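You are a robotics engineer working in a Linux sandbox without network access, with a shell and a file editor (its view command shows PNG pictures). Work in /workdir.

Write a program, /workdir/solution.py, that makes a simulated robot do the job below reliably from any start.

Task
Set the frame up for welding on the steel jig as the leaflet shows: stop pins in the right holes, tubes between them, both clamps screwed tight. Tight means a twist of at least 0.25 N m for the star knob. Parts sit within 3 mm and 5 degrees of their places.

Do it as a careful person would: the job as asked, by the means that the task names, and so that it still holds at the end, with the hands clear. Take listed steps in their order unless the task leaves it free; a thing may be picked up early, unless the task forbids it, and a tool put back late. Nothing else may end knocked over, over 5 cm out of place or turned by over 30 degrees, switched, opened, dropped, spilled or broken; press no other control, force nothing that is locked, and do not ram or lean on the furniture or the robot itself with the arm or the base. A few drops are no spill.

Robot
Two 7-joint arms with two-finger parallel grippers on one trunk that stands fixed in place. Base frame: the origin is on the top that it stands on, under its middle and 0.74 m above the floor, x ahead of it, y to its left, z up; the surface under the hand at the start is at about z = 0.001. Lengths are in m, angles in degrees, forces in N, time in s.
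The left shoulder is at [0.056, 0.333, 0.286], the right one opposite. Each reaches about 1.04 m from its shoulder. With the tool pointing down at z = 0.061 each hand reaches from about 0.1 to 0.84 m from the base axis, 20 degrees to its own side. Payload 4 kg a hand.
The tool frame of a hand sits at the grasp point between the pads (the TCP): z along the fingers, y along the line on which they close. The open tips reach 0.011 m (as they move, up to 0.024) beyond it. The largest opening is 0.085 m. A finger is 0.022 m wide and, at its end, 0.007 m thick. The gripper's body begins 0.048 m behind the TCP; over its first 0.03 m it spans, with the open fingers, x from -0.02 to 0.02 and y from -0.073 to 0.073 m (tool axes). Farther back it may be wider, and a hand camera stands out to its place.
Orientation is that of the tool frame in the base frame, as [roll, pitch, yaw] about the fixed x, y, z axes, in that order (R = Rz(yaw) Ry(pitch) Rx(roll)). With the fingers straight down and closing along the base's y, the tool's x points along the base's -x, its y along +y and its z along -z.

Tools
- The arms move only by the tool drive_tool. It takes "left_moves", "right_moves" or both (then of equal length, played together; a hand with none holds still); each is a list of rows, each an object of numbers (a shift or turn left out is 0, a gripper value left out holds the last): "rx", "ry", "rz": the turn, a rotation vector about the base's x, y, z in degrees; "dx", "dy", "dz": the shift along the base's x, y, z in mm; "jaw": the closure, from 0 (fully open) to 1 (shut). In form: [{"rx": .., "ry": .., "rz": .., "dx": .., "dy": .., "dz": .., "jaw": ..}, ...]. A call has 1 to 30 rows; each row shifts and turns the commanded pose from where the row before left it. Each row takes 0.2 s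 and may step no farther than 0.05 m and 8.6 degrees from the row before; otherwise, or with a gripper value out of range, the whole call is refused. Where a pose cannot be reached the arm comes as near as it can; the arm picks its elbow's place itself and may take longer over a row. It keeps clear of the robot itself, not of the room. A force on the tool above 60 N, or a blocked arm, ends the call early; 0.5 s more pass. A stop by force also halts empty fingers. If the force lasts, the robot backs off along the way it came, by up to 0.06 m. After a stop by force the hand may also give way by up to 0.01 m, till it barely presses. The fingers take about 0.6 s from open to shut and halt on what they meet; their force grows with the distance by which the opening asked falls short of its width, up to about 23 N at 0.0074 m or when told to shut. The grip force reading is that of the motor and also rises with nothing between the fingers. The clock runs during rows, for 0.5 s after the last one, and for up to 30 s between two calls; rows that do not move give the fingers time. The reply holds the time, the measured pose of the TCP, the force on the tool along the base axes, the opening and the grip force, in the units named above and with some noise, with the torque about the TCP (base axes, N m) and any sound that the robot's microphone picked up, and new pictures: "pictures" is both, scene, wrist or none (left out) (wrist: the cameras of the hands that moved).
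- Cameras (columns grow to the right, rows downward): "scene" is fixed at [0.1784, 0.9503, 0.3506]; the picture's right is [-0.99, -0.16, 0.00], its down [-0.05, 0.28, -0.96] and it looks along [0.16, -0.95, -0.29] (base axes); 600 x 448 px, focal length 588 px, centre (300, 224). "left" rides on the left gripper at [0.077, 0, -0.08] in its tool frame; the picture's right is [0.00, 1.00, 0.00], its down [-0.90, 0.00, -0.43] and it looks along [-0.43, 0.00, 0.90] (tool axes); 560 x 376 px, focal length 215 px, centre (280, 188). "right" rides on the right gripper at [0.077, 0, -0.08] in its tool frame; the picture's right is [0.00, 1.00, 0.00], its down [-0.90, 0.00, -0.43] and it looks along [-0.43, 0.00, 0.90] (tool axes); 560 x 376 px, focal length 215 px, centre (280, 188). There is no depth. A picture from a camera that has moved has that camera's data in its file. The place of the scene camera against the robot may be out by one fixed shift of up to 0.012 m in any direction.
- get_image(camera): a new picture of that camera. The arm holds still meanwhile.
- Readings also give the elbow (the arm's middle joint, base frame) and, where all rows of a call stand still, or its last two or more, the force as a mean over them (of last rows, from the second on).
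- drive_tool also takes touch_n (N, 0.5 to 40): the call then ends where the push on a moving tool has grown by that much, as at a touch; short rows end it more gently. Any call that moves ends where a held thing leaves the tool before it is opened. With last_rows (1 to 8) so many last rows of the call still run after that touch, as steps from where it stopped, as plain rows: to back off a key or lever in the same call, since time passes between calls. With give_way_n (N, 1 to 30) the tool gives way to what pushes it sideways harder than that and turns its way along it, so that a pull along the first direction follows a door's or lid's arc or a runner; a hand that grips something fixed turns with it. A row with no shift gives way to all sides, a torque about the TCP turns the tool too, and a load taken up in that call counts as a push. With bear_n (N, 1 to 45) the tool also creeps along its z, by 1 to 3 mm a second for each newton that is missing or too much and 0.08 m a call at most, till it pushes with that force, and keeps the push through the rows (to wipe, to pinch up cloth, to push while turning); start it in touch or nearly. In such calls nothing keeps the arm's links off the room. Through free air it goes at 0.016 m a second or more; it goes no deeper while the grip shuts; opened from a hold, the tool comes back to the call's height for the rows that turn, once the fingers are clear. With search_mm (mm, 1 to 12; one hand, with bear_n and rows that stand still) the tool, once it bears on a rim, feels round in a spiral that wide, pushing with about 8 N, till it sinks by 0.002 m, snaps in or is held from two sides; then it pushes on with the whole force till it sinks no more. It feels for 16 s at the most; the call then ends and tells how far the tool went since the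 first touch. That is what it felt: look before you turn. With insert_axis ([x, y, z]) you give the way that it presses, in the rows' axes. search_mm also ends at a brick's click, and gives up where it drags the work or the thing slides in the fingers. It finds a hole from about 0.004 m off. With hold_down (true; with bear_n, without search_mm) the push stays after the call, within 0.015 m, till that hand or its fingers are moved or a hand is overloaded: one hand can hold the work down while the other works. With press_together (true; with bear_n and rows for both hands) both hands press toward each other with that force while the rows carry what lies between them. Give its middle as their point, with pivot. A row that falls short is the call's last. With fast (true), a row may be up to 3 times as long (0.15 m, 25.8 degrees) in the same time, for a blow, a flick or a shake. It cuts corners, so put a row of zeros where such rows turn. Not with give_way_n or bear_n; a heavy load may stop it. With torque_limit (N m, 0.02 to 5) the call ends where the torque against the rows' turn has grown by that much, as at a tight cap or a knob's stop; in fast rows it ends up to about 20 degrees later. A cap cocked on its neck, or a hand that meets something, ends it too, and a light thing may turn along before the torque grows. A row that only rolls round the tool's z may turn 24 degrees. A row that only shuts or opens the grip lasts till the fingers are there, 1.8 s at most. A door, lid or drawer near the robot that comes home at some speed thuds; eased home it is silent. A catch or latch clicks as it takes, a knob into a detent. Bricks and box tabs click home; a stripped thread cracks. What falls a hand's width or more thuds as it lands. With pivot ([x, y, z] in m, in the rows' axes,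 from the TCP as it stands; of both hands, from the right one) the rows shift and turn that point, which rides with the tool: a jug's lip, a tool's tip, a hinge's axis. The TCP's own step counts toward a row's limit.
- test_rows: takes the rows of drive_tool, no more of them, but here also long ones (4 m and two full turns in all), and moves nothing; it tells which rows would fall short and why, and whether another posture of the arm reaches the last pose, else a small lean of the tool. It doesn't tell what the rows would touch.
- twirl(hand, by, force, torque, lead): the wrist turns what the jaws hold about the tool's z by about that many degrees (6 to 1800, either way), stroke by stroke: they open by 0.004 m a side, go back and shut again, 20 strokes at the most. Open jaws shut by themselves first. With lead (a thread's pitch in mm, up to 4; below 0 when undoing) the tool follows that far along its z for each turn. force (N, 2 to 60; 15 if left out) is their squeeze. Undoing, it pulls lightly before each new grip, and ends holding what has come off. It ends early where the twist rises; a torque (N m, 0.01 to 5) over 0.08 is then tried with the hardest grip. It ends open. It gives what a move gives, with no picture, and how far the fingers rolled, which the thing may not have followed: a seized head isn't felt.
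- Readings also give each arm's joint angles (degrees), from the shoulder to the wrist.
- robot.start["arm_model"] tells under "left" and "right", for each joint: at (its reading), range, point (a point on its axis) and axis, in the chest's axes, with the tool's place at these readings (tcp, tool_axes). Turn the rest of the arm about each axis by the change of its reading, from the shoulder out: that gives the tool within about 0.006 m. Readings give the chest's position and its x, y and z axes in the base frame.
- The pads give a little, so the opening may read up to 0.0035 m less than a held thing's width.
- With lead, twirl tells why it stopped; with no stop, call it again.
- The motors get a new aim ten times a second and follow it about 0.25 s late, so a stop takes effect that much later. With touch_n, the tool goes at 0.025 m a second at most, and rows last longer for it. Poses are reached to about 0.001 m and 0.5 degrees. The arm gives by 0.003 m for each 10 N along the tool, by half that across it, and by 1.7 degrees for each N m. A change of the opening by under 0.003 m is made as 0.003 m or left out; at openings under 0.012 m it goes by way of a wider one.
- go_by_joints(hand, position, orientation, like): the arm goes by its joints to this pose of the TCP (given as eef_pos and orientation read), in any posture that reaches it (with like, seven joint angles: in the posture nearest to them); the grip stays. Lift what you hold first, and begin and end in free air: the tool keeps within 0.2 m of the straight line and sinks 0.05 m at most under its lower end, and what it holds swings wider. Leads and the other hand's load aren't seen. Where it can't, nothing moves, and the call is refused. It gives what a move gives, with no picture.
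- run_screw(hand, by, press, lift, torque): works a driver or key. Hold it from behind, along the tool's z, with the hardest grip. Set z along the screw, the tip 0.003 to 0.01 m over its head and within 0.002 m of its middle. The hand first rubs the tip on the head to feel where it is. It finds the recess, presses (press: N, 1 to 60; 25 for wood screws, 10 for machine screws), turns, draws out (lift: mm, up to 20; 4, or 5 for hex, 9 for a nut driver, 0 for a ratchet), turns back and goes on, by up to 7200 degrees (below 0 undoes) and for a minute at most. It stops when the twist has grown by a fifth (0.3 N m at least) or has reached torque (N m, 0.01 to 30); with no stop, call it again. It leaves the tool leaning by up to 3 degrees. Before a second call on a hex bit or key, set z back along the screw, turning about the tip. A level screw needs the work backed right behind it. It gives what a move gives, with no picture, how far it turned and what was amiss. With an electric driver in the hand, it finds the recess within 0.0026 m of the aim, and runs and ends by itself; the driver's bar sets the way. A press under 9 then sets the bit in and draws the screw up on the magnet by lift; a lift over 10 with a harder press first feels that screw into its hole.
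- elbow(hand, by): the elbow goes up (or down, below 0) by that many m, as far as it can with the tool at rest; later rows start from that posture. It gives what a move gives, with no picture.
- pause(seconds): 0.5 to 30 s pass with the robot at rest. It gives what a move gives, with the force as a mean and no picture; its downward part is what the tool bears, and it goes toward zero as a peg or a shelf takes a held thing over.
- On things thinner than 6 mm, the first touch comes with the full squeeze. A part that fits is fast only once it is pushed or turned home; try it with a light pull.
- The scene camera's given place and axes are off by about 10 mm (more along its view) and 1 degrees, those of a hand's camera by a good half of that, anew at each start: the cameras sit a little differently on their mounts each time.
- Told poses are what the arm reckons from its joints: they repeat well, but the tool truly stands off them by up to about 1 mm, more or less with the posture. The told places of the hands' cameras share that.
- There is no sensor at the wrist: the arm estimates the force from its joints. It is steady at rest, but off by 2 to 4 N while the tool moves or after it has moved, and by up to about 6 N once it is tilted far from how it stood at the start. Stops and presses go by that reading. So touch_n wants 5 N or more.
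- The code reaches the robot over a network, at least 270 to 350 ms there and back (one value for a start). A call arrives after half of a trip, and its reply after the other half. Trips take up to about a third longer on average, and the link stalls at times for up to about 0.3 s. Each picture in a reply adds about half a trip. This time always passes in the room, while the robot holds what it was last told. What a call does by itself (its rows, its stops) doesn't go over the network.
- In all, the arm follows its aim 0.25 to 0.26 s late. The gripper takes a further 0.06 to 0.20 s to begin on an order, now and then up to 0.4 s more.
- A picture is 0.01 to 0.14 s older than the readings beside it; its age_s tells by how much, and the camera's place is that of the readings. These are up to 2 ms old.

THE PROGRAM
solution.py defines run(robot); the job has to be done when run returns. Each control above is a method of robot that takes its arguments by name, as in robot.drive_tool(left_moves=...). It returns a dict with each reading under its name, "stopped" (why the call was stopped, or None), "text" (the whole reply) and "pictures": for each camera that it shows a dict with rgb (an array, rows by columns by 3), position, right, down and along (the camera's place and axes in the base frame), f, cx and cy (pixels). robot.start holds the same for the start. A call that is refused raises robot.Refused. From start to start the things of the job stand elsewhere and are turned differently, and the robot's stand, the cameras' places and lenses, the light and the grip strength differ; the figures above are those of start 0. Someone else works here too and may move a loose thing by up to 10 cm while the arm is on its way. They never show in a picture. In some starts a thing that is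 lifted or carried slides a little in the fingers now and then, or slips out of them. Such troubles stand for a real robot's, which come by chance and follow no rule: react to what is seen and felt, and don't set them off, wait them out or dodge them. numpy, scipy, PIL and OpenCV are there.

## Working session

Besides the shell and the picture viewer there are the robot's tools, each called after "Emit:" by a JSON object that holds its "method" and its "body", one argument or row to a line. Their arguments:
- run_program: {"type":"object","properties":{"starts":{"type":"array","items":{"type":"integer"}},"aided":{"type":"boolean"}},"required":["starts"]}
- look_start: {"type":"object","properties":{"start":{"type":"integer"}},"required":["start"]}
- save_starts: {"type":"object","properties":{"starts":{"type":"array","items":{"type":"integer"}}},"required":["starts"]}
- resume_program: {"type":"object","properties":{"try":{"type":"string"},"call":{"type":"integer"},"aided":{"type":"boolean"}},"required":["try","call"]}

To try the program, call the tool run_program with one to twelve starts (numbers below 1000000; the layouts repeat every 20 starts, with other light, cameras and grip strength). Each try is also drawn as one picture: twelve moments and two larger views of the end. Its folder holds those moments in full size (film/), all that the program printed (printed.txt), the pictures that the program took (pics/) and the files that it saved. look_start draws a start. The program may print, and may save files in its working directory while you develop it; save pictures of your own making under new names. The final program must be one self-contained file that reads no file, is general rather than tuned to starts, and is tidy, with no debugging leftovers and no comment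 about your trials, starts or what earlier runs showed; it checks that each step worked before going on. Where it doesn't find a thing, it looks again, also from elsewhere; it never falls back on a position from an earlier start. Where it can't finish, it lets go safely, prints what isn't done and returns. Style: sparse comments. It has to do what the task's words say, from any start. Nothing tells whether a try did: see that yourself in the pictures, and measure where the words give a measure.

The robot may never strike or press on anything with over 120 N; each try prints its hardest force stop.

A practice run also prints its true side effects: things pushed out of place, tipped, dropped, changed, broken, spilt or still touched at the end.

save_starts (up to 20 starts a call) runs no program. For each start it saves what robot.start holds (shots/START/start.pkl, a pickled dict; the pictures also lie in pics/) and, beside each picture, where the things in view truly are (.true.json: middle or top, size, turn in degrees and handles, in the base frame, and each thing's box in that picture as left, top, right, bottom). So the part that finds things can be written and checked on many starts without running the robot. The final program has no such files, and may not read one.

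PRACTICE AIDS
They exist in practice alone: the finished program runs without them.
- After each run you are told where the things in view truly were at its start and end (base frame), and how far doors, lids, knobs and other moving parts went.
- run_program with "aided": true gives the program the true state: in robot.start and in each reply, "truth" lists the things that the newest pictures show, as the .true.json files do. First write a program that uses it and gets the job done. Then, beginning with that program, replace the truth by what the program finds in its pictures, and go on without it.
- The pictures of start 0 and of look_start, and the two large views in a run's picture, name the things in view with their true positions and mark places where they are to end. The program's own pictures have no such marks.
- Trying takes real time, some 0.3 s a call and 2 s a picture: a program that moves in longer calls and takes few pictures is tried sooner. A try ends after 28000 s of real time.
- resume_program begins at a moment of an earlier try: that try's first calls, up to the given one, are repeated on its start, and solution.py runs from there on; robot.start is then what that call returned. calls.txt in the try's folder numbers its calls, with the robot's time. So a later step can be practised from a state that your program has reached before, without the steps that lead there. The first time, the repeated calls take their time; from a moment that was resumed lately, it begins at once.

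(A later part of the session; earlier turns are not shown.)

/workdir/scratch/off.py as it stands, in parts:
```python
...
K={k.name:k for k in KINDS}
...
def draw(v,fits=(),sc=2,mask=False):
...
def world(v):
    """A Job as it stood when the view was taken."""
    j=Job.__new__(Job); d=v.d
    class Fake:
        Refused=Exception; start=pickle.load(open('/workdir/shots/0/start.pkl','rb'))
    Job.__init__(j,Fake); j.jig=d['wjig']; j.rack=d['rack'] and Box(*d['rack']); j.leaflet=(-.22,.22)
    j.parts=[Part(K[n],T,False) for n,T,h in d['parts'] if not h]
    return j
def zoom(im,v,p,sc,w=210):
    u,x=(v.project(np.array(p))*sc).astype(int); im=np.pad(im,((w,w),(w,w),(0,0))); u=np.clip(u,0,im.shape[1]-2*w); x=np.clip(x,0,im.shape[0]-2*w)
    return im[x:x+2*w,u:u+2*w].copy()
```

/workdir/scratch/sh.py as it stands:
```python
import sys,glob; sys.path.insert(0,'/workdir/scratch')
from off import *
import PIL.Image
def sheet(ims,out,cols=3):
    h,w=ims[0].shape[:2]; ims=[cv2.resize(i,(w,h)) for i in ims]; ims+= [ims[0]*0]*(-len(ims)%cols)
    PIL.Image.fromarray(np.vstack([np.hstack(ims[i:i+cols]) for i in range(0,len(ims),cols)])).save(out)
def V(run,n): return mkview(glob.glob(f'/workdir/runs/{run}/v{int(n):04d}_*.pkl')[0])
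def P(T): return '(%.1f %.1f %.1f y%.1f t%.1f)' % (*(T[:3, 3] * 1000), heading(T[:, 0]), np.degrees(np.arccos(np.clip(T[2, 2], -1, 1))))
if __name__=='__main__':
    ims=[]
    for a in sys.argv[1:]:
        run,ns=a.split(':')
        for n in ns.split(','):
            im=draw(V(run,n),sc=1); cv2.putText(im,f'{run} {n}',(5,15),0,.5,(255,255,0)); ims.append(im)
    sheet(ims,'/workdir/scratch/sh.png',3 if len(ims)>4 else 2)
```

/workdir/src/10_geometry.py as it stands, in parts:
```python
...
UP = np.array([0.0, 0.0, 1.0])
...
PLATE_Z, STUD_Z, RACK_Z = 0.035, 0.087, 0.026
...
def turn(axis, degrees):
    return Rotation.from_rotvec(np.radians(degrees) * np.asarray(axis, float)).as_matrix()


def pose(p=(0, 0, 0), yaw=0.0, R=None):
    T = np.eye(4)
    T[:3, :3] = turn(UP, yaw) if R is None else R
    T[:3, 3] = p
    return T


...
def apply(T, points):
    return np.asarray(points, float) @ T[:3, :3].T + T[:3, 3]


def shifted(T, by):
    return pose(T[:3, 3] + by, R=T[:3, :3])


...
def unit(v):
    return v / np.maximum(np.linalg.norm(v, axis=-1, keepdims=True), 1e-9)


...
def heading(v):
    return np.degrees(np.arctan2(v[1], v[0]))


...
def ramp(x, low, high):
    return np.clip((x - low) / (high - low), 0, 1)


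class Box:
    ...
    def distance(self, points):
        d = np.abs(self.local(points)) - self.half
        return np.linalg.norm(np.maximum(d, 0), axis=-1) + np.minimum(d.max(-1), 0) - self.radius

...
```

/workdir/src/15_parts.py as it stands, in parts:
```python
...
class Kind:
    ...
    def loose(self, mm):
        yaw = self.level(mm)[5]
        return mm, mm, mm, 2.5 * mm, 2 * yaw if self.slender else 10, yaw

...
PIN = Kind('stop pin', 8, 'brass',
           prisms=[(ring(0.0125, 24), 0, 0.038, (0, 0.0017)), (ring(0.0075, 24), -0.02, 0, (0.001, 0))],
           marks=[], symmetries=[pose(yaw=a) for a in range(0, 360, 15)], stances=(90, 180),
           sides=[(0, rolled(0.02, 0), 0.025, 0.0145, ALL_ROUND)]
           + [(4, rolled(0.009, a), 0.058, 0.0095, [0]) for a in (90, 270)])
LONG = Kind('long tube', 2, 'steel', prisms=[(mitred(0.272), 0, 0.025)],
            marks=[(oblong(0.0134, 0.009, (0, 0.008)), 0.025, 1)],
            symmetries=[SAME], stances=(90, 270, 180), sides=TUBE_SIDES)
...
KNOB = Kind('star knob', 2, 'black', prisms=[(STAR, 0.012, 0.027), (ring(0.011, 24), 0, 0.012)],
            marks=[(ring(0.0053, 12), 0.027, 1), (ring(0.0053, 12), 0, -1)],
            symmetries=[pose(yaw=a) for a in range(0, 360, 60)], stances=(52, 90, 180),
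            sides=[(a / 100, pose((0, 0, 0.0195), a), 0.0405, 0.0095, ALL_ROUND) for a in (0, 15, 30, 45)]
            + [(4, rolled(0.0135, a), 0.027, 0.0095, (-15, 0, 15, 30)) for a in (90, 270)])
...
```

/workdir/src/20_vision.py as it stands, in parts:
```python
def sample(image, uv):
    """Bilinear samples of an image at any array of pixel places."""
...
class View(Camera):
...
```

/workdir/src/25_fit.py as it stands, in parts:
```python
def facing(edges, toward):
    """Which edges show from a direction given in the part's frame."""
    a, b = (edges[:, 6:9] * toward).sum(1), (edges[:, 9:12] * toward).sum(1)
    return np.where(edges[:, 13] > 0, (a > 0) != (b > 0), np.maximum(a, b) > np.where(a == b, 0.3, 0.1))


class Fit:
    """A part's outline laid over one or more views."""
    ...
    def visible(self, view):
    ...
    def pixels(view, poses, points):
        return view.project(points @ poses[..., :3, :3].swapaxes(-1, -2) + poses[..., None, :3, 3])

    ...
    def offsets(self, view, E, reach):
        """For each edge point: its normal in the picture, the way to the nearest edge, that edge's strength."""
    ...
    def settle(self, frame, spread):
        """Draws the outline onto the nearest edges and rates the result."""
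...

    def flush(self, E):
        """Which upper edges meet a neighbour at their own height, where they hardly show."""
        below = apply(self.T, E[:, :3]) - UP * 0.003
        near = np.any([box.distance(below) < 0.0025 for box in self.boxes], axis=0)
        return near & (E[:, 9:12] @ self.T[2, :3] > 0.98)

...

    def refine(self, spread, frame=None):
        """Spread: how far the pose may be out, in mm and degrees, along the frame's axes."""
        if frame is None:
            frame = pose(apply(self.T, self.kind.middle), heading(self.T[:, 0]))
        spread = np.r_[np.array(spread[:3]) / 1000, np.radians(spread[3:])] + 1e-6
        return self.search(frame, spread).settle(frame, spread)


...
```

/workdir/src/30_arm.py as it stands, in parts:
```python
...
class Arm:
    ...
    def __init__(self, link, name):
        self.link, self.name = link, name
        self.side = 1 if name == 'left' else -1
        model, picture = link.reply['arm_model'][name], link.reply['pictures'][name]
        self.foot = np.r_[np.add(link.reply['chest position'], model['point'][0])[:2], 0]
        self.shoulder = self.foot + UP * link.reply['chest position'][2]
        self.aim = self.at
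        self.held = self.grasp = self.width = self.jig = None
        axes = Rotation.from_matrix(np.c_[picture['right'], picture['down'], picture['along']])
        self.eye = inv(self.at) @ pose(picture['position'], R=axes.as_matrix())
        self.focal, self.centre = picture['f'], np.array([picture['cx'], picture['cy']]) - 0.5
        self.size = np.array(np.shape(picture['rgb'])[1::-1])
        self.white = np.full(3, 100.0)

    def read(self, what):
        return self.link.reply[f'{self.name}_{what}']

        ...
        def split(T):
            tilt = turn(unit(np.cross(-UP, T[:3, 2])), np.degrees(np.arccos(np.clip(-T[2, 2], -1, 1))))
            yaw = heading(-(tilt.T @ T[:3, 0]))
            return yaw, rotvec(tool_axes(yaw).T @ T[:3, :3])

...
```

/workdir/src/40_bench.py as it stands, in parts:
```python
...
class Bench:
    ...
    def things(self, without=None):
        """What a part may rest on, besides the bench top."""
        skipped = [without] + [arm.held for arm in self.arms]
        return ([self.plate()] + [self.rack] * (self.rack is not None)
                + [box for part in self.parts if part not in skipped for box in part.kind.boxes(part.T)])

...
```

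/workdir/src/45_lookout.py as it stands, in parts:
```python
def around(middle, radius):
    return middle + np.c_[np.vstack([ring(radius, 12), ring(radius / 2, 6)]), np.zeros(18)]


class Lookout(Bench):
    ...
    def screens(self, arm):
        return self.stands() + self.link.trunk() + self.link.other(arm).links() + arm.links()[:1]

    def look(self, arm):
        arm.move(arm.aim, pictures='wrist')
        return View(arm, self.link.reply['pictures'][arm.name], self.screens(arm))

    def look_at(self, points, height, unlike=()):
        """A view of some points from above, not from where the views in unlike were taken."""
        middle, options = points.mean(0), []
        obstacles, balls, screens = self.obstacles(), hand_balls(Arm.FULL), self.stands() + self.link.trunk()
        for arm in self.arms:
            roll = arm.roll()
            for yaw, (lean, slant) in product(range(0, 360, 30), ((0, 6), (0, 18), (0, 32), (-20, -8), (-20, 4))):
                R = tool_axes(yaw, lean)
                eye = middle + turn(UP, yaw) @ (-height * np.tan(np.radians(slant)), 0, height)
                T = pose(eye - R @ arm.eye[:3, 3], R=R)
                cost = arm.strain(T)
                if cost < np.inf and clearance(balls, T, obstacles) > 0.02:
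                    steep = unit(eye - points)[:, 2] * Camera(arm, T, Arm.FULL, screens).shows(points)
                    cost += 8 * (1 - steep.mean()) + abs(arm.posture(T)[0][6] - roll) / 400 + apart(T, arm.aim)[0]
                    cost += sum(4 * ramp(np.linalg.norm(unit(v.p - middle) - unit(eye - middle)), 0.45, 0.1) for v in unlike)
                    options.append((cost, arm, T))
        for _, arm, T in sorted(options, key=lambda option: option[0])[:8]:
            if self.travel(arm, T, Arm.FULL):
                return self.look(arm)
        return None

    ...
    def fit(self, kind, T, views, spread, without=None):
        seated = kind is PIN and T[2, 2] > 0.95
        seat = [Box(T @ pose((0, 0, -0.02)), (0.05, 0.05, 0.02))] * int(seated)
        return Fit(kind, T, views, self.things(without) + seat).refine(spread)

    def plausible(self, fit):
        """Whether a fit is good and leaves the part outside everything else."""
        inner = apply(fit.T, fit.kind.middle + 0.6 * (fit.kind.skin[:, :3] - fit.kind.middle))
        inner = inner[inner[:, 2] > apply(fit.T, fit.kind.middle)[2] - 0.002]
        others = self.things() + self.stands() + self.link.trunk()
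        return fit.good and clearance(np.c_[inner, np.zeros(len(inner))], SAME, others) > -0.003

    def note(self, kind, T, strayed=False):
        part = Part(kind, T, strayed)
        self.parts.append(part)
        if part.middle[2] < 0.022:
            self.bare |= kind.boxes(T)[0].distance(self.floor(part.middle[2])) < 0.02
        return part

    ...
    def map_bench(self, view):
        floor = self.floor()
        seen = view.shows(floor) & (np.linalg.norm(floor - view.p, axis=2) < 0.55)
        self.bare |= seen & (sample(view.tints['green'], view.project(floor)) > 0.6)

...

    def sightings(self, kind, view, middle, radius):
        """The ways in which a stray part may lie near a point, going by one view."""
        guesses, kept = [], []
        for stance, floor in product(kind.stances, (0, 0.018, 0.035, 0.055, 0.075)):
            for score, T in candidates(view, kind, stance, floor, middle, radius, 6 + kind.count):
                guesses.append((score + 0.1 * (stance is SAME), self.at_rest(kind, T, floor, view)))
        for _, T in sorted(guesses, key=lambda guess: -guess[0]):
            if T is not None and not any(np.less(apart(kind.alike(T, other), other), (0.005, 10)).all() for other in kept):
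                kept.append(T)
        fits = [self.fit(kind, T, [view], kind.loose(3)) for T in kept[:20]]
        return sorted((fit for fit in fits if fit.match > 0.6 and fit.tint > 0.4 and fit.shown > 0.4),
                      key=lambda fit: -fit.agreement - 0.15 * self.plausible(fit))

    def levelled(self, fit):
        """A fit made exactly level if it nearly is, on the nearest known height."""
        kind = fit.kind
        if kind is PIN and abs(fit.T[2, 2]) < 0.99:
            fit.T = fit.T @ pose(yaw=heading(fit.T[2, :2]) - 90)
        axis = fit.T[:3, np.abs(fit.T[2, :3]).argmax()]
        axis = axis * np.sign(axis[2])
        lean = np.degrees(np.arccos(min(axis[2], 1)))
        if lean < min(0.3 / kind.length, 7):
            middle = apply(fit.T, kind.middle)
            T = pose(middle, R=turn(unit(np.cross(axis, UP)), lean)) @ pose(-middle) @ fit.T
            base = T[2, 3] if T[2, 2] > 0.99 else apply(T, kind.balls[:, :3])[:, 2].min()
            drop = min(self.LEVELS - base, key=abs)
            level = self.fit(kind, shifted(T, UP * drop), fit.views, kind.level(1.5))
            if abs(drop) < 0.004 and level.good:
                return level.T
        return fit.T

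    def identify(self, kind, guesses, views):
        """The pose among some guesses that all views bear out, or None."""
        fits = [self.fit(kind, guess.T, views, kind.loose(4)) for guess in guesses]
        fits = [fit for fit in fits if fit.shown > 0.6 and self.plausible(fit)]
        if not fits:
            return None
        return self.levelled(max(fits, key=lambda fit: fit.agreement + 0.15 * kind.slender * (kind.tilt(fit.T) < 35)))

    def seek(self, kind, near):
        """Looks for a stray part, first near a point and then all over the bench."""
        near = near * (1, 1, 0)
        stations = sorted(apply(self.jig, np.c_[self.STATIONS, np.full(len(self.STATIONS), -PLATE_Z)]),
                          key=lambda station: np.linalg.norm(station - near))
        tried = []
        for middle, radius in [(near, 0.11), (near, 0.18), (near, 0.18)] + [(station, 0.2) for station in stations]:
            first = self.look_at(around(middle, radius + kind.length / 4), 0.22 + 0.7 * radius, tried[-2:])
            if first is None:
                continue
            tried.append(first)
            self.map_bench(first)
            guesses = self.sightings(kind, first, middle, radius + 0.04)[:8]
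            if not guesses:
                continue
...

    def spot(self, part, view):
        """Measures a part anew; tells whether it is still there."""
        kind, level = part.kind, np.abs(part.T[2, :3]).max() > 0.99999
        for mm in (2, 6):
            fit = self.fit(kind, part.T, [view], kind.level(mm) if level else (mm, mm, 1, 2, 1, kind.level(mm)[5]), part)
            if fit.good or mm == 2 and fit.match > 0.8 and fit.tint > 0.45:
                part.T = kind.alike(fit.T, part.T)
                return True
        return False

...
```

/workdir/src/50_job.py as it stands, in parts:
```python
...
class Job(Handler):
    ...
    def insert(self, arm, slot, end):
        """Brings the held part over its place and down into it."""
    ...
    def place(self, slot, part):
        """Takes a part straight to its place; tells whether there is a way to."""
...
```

View /workdir/scratch/sh.png

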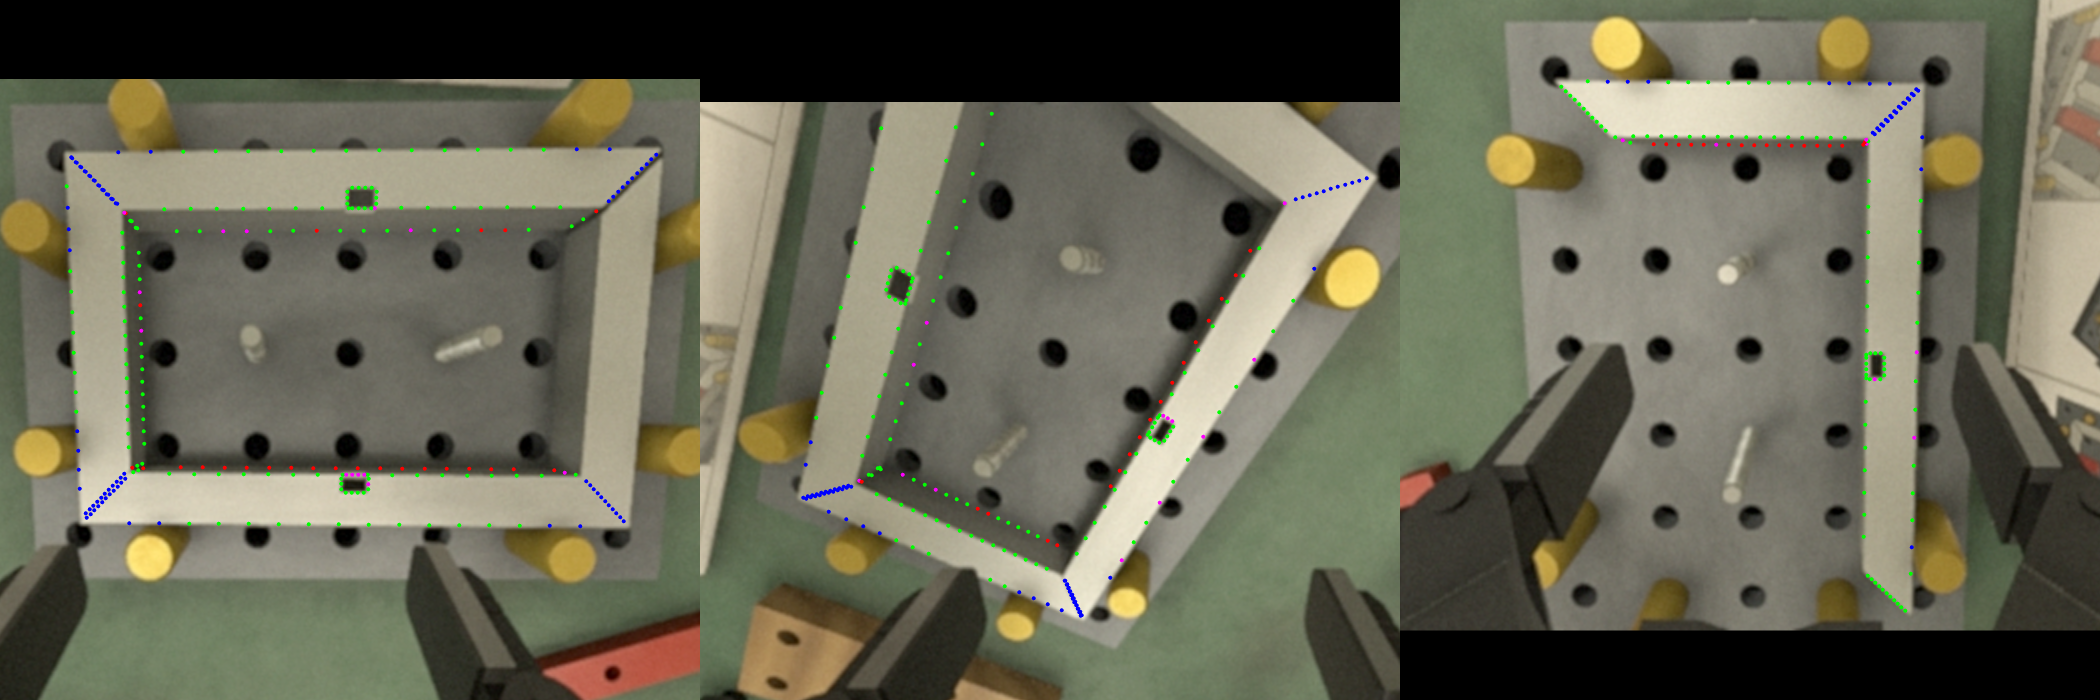

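```bash
cd /workdir && cat > scratch/ed.py <<'EOF'
def sub(f,a,b):
    f='/workdir/src/'+f; s=open(f).read(); assert s.count(a)==1,(f,a,s.count(a)); open(f,'w').write(s.replace(a,b))
def swap(f,a,b,new):
    """replace from marker a up to (not including) marker b; b None = end of file"""
    f='/workdir/src/'+f; s=open(f).read(); assert s.count(a)==1,(f,a,s.count(a)); i=s.index(a); j=len(s) if b is None else s.index(b,i+1); open(f,'w').write(s[:i]+new+s[j:])
EOF
python3 - <<'EOF'
import sys; sys.path.insert(0,'scratch')
from ed import *
swap('25_fit.py',"    def flush(self, E):","    def refine(",'''    def clarity(self, E):
        """How surely edges show: less in the shade at the foot, hardly where a neighbour lies flush."""
        up = self.T[2, :3]
        below = apply(self.T, E[:, :3]) - UP * 0.003
        flush = np.any([box.distance(below) < 0.0025 for box in self.boxes], axis=0) & (E[:, 9:12] @ up > 0.98)
        foot = ((E[:, 6:9] + E[:, 9:12]) @ up < -0.5) & (E[:, 13] == 0)
        return np.where(flush, 0, np.where(foot, 0.3, 1))

    def rate(self):
        """Sets how much of the part shows, how well its edges agree and how well its colour does."""
        E = self.kind.edges
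        upper = E[facing(E, self.T[2, :3] + 0.001) & (np.abs(E[:, 3:6] @ self.T[2, :3]) < 0.7), 12]
        upper = [n for n in np.unique(upper) if (upper == n).sum() > 3]
        rows, tints = [np.zeros((0, 4))], [np.zeros(1)]
        for k, view in enumerate(self.views):
            E, skin = self.visible(view)
            if len(E):
                _, offset, strength = self.offsets(view, E, 1.5)
                hits = ramp(strength, 0.025, 0.05) * ramp(np.abs(offset), 1.5, 0.9)
                rows.append(np.c_[np.full(len(E), k), E[:, 12], hits, self.clarity(E)])
                tints.append(sample(view.tints[self.kind.colour], self.pixels(view, self.T, skin[:, :3])))
        source, number, hits, weight = np.vstack(rows).T
        by_view = [source == k for k in range(len(self.views)) if (source == k).sum() > 12]
        groups = [group for group in [number == n for n in upper] + by_view if weight[group].sum() > 1.5]
        self.shown = np.mean([(number == n).sum() > 1 for n in upper]) * (len(by_view) >= min(len(self.views), 2))
        self.match = hits @ weight / max(weight.sum(), 8)
        worst = min((np.average(hits[group], weights=weight[group]) for group in groups), default=0)
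        self.agreement = (self.match + worst) / 2
        self.evidence = (hits - 0.6) @ weight
        self.tint = np.concatenate(tints).mean()
        self.good = self.agreement > 0.6 and self.tint > max(1.05 - self.agreement, 0.2) and self.shown > 0.5
        return self

''')
swap('45_lookout.py',"    def levelled(self, fit):","    def spot(",'''    def levelled(self, fit):
        """A fit made exactly level if it nearly is, on the nearest known height."""
        kind, T = fit.kind, fit.T
        if kind is PIN and abs(T[2, 2]) < 0.99:
            T = fit.T = T @ pose(yaw=heading(T[2, :2]) - 90)
        axis = T[:3, np.abs(T[2, :3]).argmax()]
        axis = axis * np.sign(axis[2])
        lean, middle = np.degrees(np.arccos(min(axis[2], 1))), apply(T, kind.middle)
        if lean < 12 and abs(T[2, 0]) * kind.length * kind.slender < 0.007:
            T = pose(middle, R=turn(unit(np.cross(axis, UP)), lean)) @ pose(-middle) @ T
            base = T[2, 3] if T[2, 2] > 0.99 else apply(T, kind.balls[:, :3])[:, 2].min()
            drop = min(self.LEVELS - base, key=abs)
            level = self.fit(kind, shifted(T, UP * drop), fit.views, kind.level(2))
            if abs(drop) < 0.006 and self.evidence(level) > 0.8 * self.evidence(fit):
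                return level
        return fit

    @staticmethod
    def evidence(fit):
        """How many edges bear a fit out, allowing each view its own small error of place."""
        spread = np.array([0.0007, 0.0007, 0.0007, 0.003, 0.003, 0.003])
        frame = pose(apply(fit.T, fit.kind.middle))
        return sum(Fit(fit.kind, fit.T, [view], fit.boxes).settle(frame, spread).evidence for view in fit.views)

    def identify(self, kind, guesses, views):
        """The pose, among some guesses and their lookalikes, that the views bear out best, or None."""
        fits = [self.fit(kind, T, views, kind.loose(4)) for T in guesses]
        for T in [fit.T for fit in sorted(fits, key=lambda fit: -fit.evidence)[:2] if fit.match > 0.5]:
            fits += [self.fit(kind, T @ twin, views, kind.loose(2)) for twin in kind.twins]
        fits = [fit for fit in fits if fit.shown > 0.6 and self.plausible(fit)]
        return self.levelled(max(fits, key=self.evidence)).T if fits else None

    def seek(self, kind, near, hints=()):
        """Looks for a stray part, first near a point and then all over the bench."""
        near = near * (1, 1, 0)
        stations = sorted(apply(self.jig, np.c_[self.STATIONS, np.full(len(self.STATIONS), -PLATE_Z)]),
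                          key=lambda station: np.linalg.norm(station - near))
        tried = []
        for middle, radius in [(near, 0.11), (near, 0.18), (near, 0.18)] + [(station, 0.2) for station in stations]:
            first = self.look_at(around(middle, radius + kind.length / 4), 0.22 + 0.7 * radius, tried[-2:])
            if first is None:
                continue
            tried.append(first)
            self.map_bench(first)
            guesses = [fit.T for fit in self.sightings(kind, first, middle, radius + 0.04, hints)[:8]]
            if not guesses:
                continue
            middle = apply(guesses[0], kind.middle)
            side = guesses[0][:3, 2] * (kind is LONG and abs(guesses[0][2, 2]) < 0.5)
            second = self.look_at(around(middle, 0.03 + kind.length / 2), 0.2 + 0.3 * kind.length, [first], side)
            if second:
                guesses += [fit.T for fit in self.sightings(kind, second, middle, 0.07)[:4]]
                T = self.identify(kind, guesses, [first, second])
                if T is not None:
                    return self.note(kind, T, strayed=True)
        return None

    def find_again(self, part):
        self.parts.remove(part)
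        self.last_seen[part.kind] = part.middle
        self.seek(part.kind, part.middle, [part.T])

''')
sub('45_lookout.py',"def sightings(self, kind, view, middle, radius):","def sightings(self, kind, view, middle, radius, hints=()):")
sub('45_lookout.py',"guesses, kept = [], []","guesses, kept = [], list(hints)")
sub('45_lookout.py',"fit.tint > 0.4 and fit.shown > 0.4)","fit.tint > 0.3 and fit.shown > 0.4)")
sub('45_lookout.py','''def look_at(self, points, height, unlike=()):
        """A view of some points from above, not from where the views in unlike were taken."""''','''def look_at(self, points, height, unlike=(), side=(0, 0, 0)):
        """A view of some points from above or somewhat from a side, unlike certain earlier views."""''')
sub('45_lookout.py',"                    options.append((cost, arm, T))","                    options.append((cost + 6 * ramp(abs(unit(eye - middle) @ side), 0.45, 0.2), arm, T))")
sub('45_lookout.py',"""        return View(arm, self.link.reply['pictures'][arm.name], self.screens(arm))""","""        arm.view = View(arm, self.link.reply['pictures'][arm.name], self.screens(arm))
        return arm.view""")
sub('30_arm.py',"self.held = self.grasp = self.width = self.jig = None","self.held = self.grasp = self.width = self.jig = self.view = None")
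EOF
cat > scratch/t10.py <<'EOF'
import sys,os,re; sys.path.insert(0,'/workdir/scratch')
from sh import *
def cases(run):
    log=open(f'/workdir/runs/{run}/log.txt').read().split('\n'); seeks=sorted(int(os.path.basename(f)[1:5]) for f in glob.glob(f'/workdir/runs/{run}/v*_seek.pkl'))
    for l in log:
        m=re.match(r"\[(\d+) \d+s\] SEEK (.*?) \[(.*?)\] (.*)",l)
        if m:
            n=int(m[1]); ns=[s for s in seeks if s<=n][-2:]
            yield run,ns,K[m[2]],np.array(m[3].split(),float),m[4]
def test(run,ns,kind,near,old=''):
    vs=[V(run,n) for n in ns]; j=world(vs[0]); t0=time.time()
    g=[f.T for f in j.sightings(kind,vs[0],near*(1,1,0),0.15)[:8]]
    if g: g+=[f.T for f in j.sightings(kind,vs[1],apply(g[0],kind.middle),0.07)[:4]]
    T=j.identify(kind,g,vs) if g else None
    print(run,ns,kind.name,'old',old[:90],'\n    new',T is not None and (P(T),apply(T,kind.middle).round(3),'yz',T[2,1].round(1)),round(time.time()-t0),flush=True)
    if T is None: return [zoom(draw(v,[],3),v,near,3,330) for v in vs]
    if kind.twins[1:]: print('      twins',[round(j.evidence(j.fit(kind,T@t,vs,kind.loose(1))),1) for t in kind.twins])
    return [zoom(draw(v,[(Fit(kind,T,vs,j.things()),(255,0,0))],3),v,apply(T,kind.middle),3,330 if kind.slender else 150) for v in vs]
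if __name__=='__main__':
    cs=[c for r in ('011_start0','011_start4') for c in cases(r) if c[2] is not PIN]
    cs=cs[:6]+cs[-2:]+[('009_start2',(494,497),KNOB,np.array([.37,-.08,0]))]
    ims=[]
    for c in cs: ims+=test(*c)
    sheet([cv2.resize(i,(330,330),interpolation=cv2.INTER_AREA) for i in ims],'scratch/sh.png',6)
EOF
python3 scratch/t10.py
```

```text
011_start0 [378, 381] short tube old ('(382.9 -130.4 47.6 y-0.4 t85.7)', 'err[4.  0.1 0.5] yaw0.0 tilt0') 
    new ('(377.8 -131.0 47.5 y-0.3 t90.0)', array([ 0.378, -0.118,  0.048]), 'yz', np.float64(-1.0)) 14
      twins [np.float64(15.5), np.float64(18.9), np.float64(19.6), np.float64(17.6)]
011_start0 [390, 394] long tube old ('(294.1 5.5 47.5 y-90.7 t90.0)', 'err[ 0.6 -0.7 -0.5] yaw-90.0 tilt0') 
    new ('(294.3 -17.5 52.6 y89.7 t87.3)', array([ 0.307, -0.018,  0.053]), 'yz', np.float64(1.0)) 21
      twins [np.float64(23.1), np.float64(20.9), np.float64(-1.4), np.float64(-3.1), np.float64(21.3), np.float64(20.8), np.float64(-5.1), np.float64(-11.6)]
011_start0 [417, 423] short tube old ('(512.0 -292.8 15.7 y30.1 t88.3)', 'err[ 0.7 -1.   3.1] yaw30.0 tilt90') 
    new ('(512.0 -292.7 12.5 y30.4 t90.0)', array([ 0.506, -0.282,  0.013]), 'yz', np.float64(-1.0)) 7
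      twins [np.float64(26.7), np.float64(3.5), np.float64(-4.5), np.float64(-5.8)]
011_start0 [442, 445] long tube old ('(174.5 111.1 17.2 y90.3 t94.5)', 'err[-0.1 -0.8  3.2] yaw-90.0 tilt90') 
    new ('(174.0 111.7 12.5 y90.0 t90.0)', array([0.187, 0.112, 0.013]), 'yz', np.float64(1.0)) 15
      twins [np.float64(38.9), np.float64(19.8), np.float64(14.5), np.float64(10.7), np.float64(19.4), np.float64(39.1), np.float64(6.1), np.float64(2.5)]
011_start0 [472, 476] long tube old ('(156.4 111.4 26.5 y89.9 t177.4)', 'err[-0.2 -0.5  1. ] yaw90.0 tilt180') 
    new ('(156.3 111.9 25.0 y89.9 t180.0)', array([0.156, 0.112, 0.012]), 'yz', np.float64(-0.0)) 14
      twins [np.float64(45.6), np.float64(0.2), np.float64(19.8), np.float64(0.5), np.float64(-11.0), np.float64(38.0), np.float64(-0.4), np.float64(19.3)]
011_start0 [496, 500] long tube old ('(139.9 112.6 12.5 y90.1 t90.0)', 'err[ 0.4 -0.3 -0.5] yaw90.0 tilt90') 
    new ('(164.9 112.7 12.5 y-89.9 t90.0)', array([0.152, 0.113, 0.013]), 'yz', np.float64(1.0)) 14
      twins [np.float64(58.6), np.float64(18.4), np.float64(10.0), np.float64(13.4), np.float64(20.5), np.float64(58.4), np.float64(8.1), np.float64(-2.8)]
011_start4 [470, 473] long tube old ('(208.6 151.2 12.5 y-91.1 t90.0)', 'err[ 0.1 -0.5 -0.5] yaw-91.0 tilt90') 
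    new ('(208.6 151.2 12.5 y-91.1 t90.0)', array([0.196, 0.151, 0.012]), 'yz', np.float64(1.0)) 16
      twins [np.float64(56.3), np.float64(18.6), np.float64(7.8), np.float64(10.8), np.float64(19.2), np.float64(56.1), np.float64(-0.7), np.float64(6.3)]
011_start4 [490, 493] long tube old ('(196.9 150.1 -0.0 y-90.9 t0.0)', 'err[ 0.9 -0.9 -0.5] yaw-91.0 tilt0') 
    new ('(196.9 150.1 0.0 y-90.9 t0.0)', array([0.197, 0.15 , 0.013]), 'yz', np.float64(-0.0)) 16
      twins [np.float64(54.4), np.float64(-6.4), np.float64(34.0), np.float64(19.0), np.float64(4.3), np.float64(43.2), np.float64(18.7), np.float64(34.1)]
009_start2 (494, 497) star knob old  
    new ('(368.7 -67.7 81.3 y10.4 t142.8)', array([ 0.369, -0.076,  0.071]), 'yz', np.float64(0.6)) 9
      twins [np.float64(59.4), np.float64(27.2)]
```

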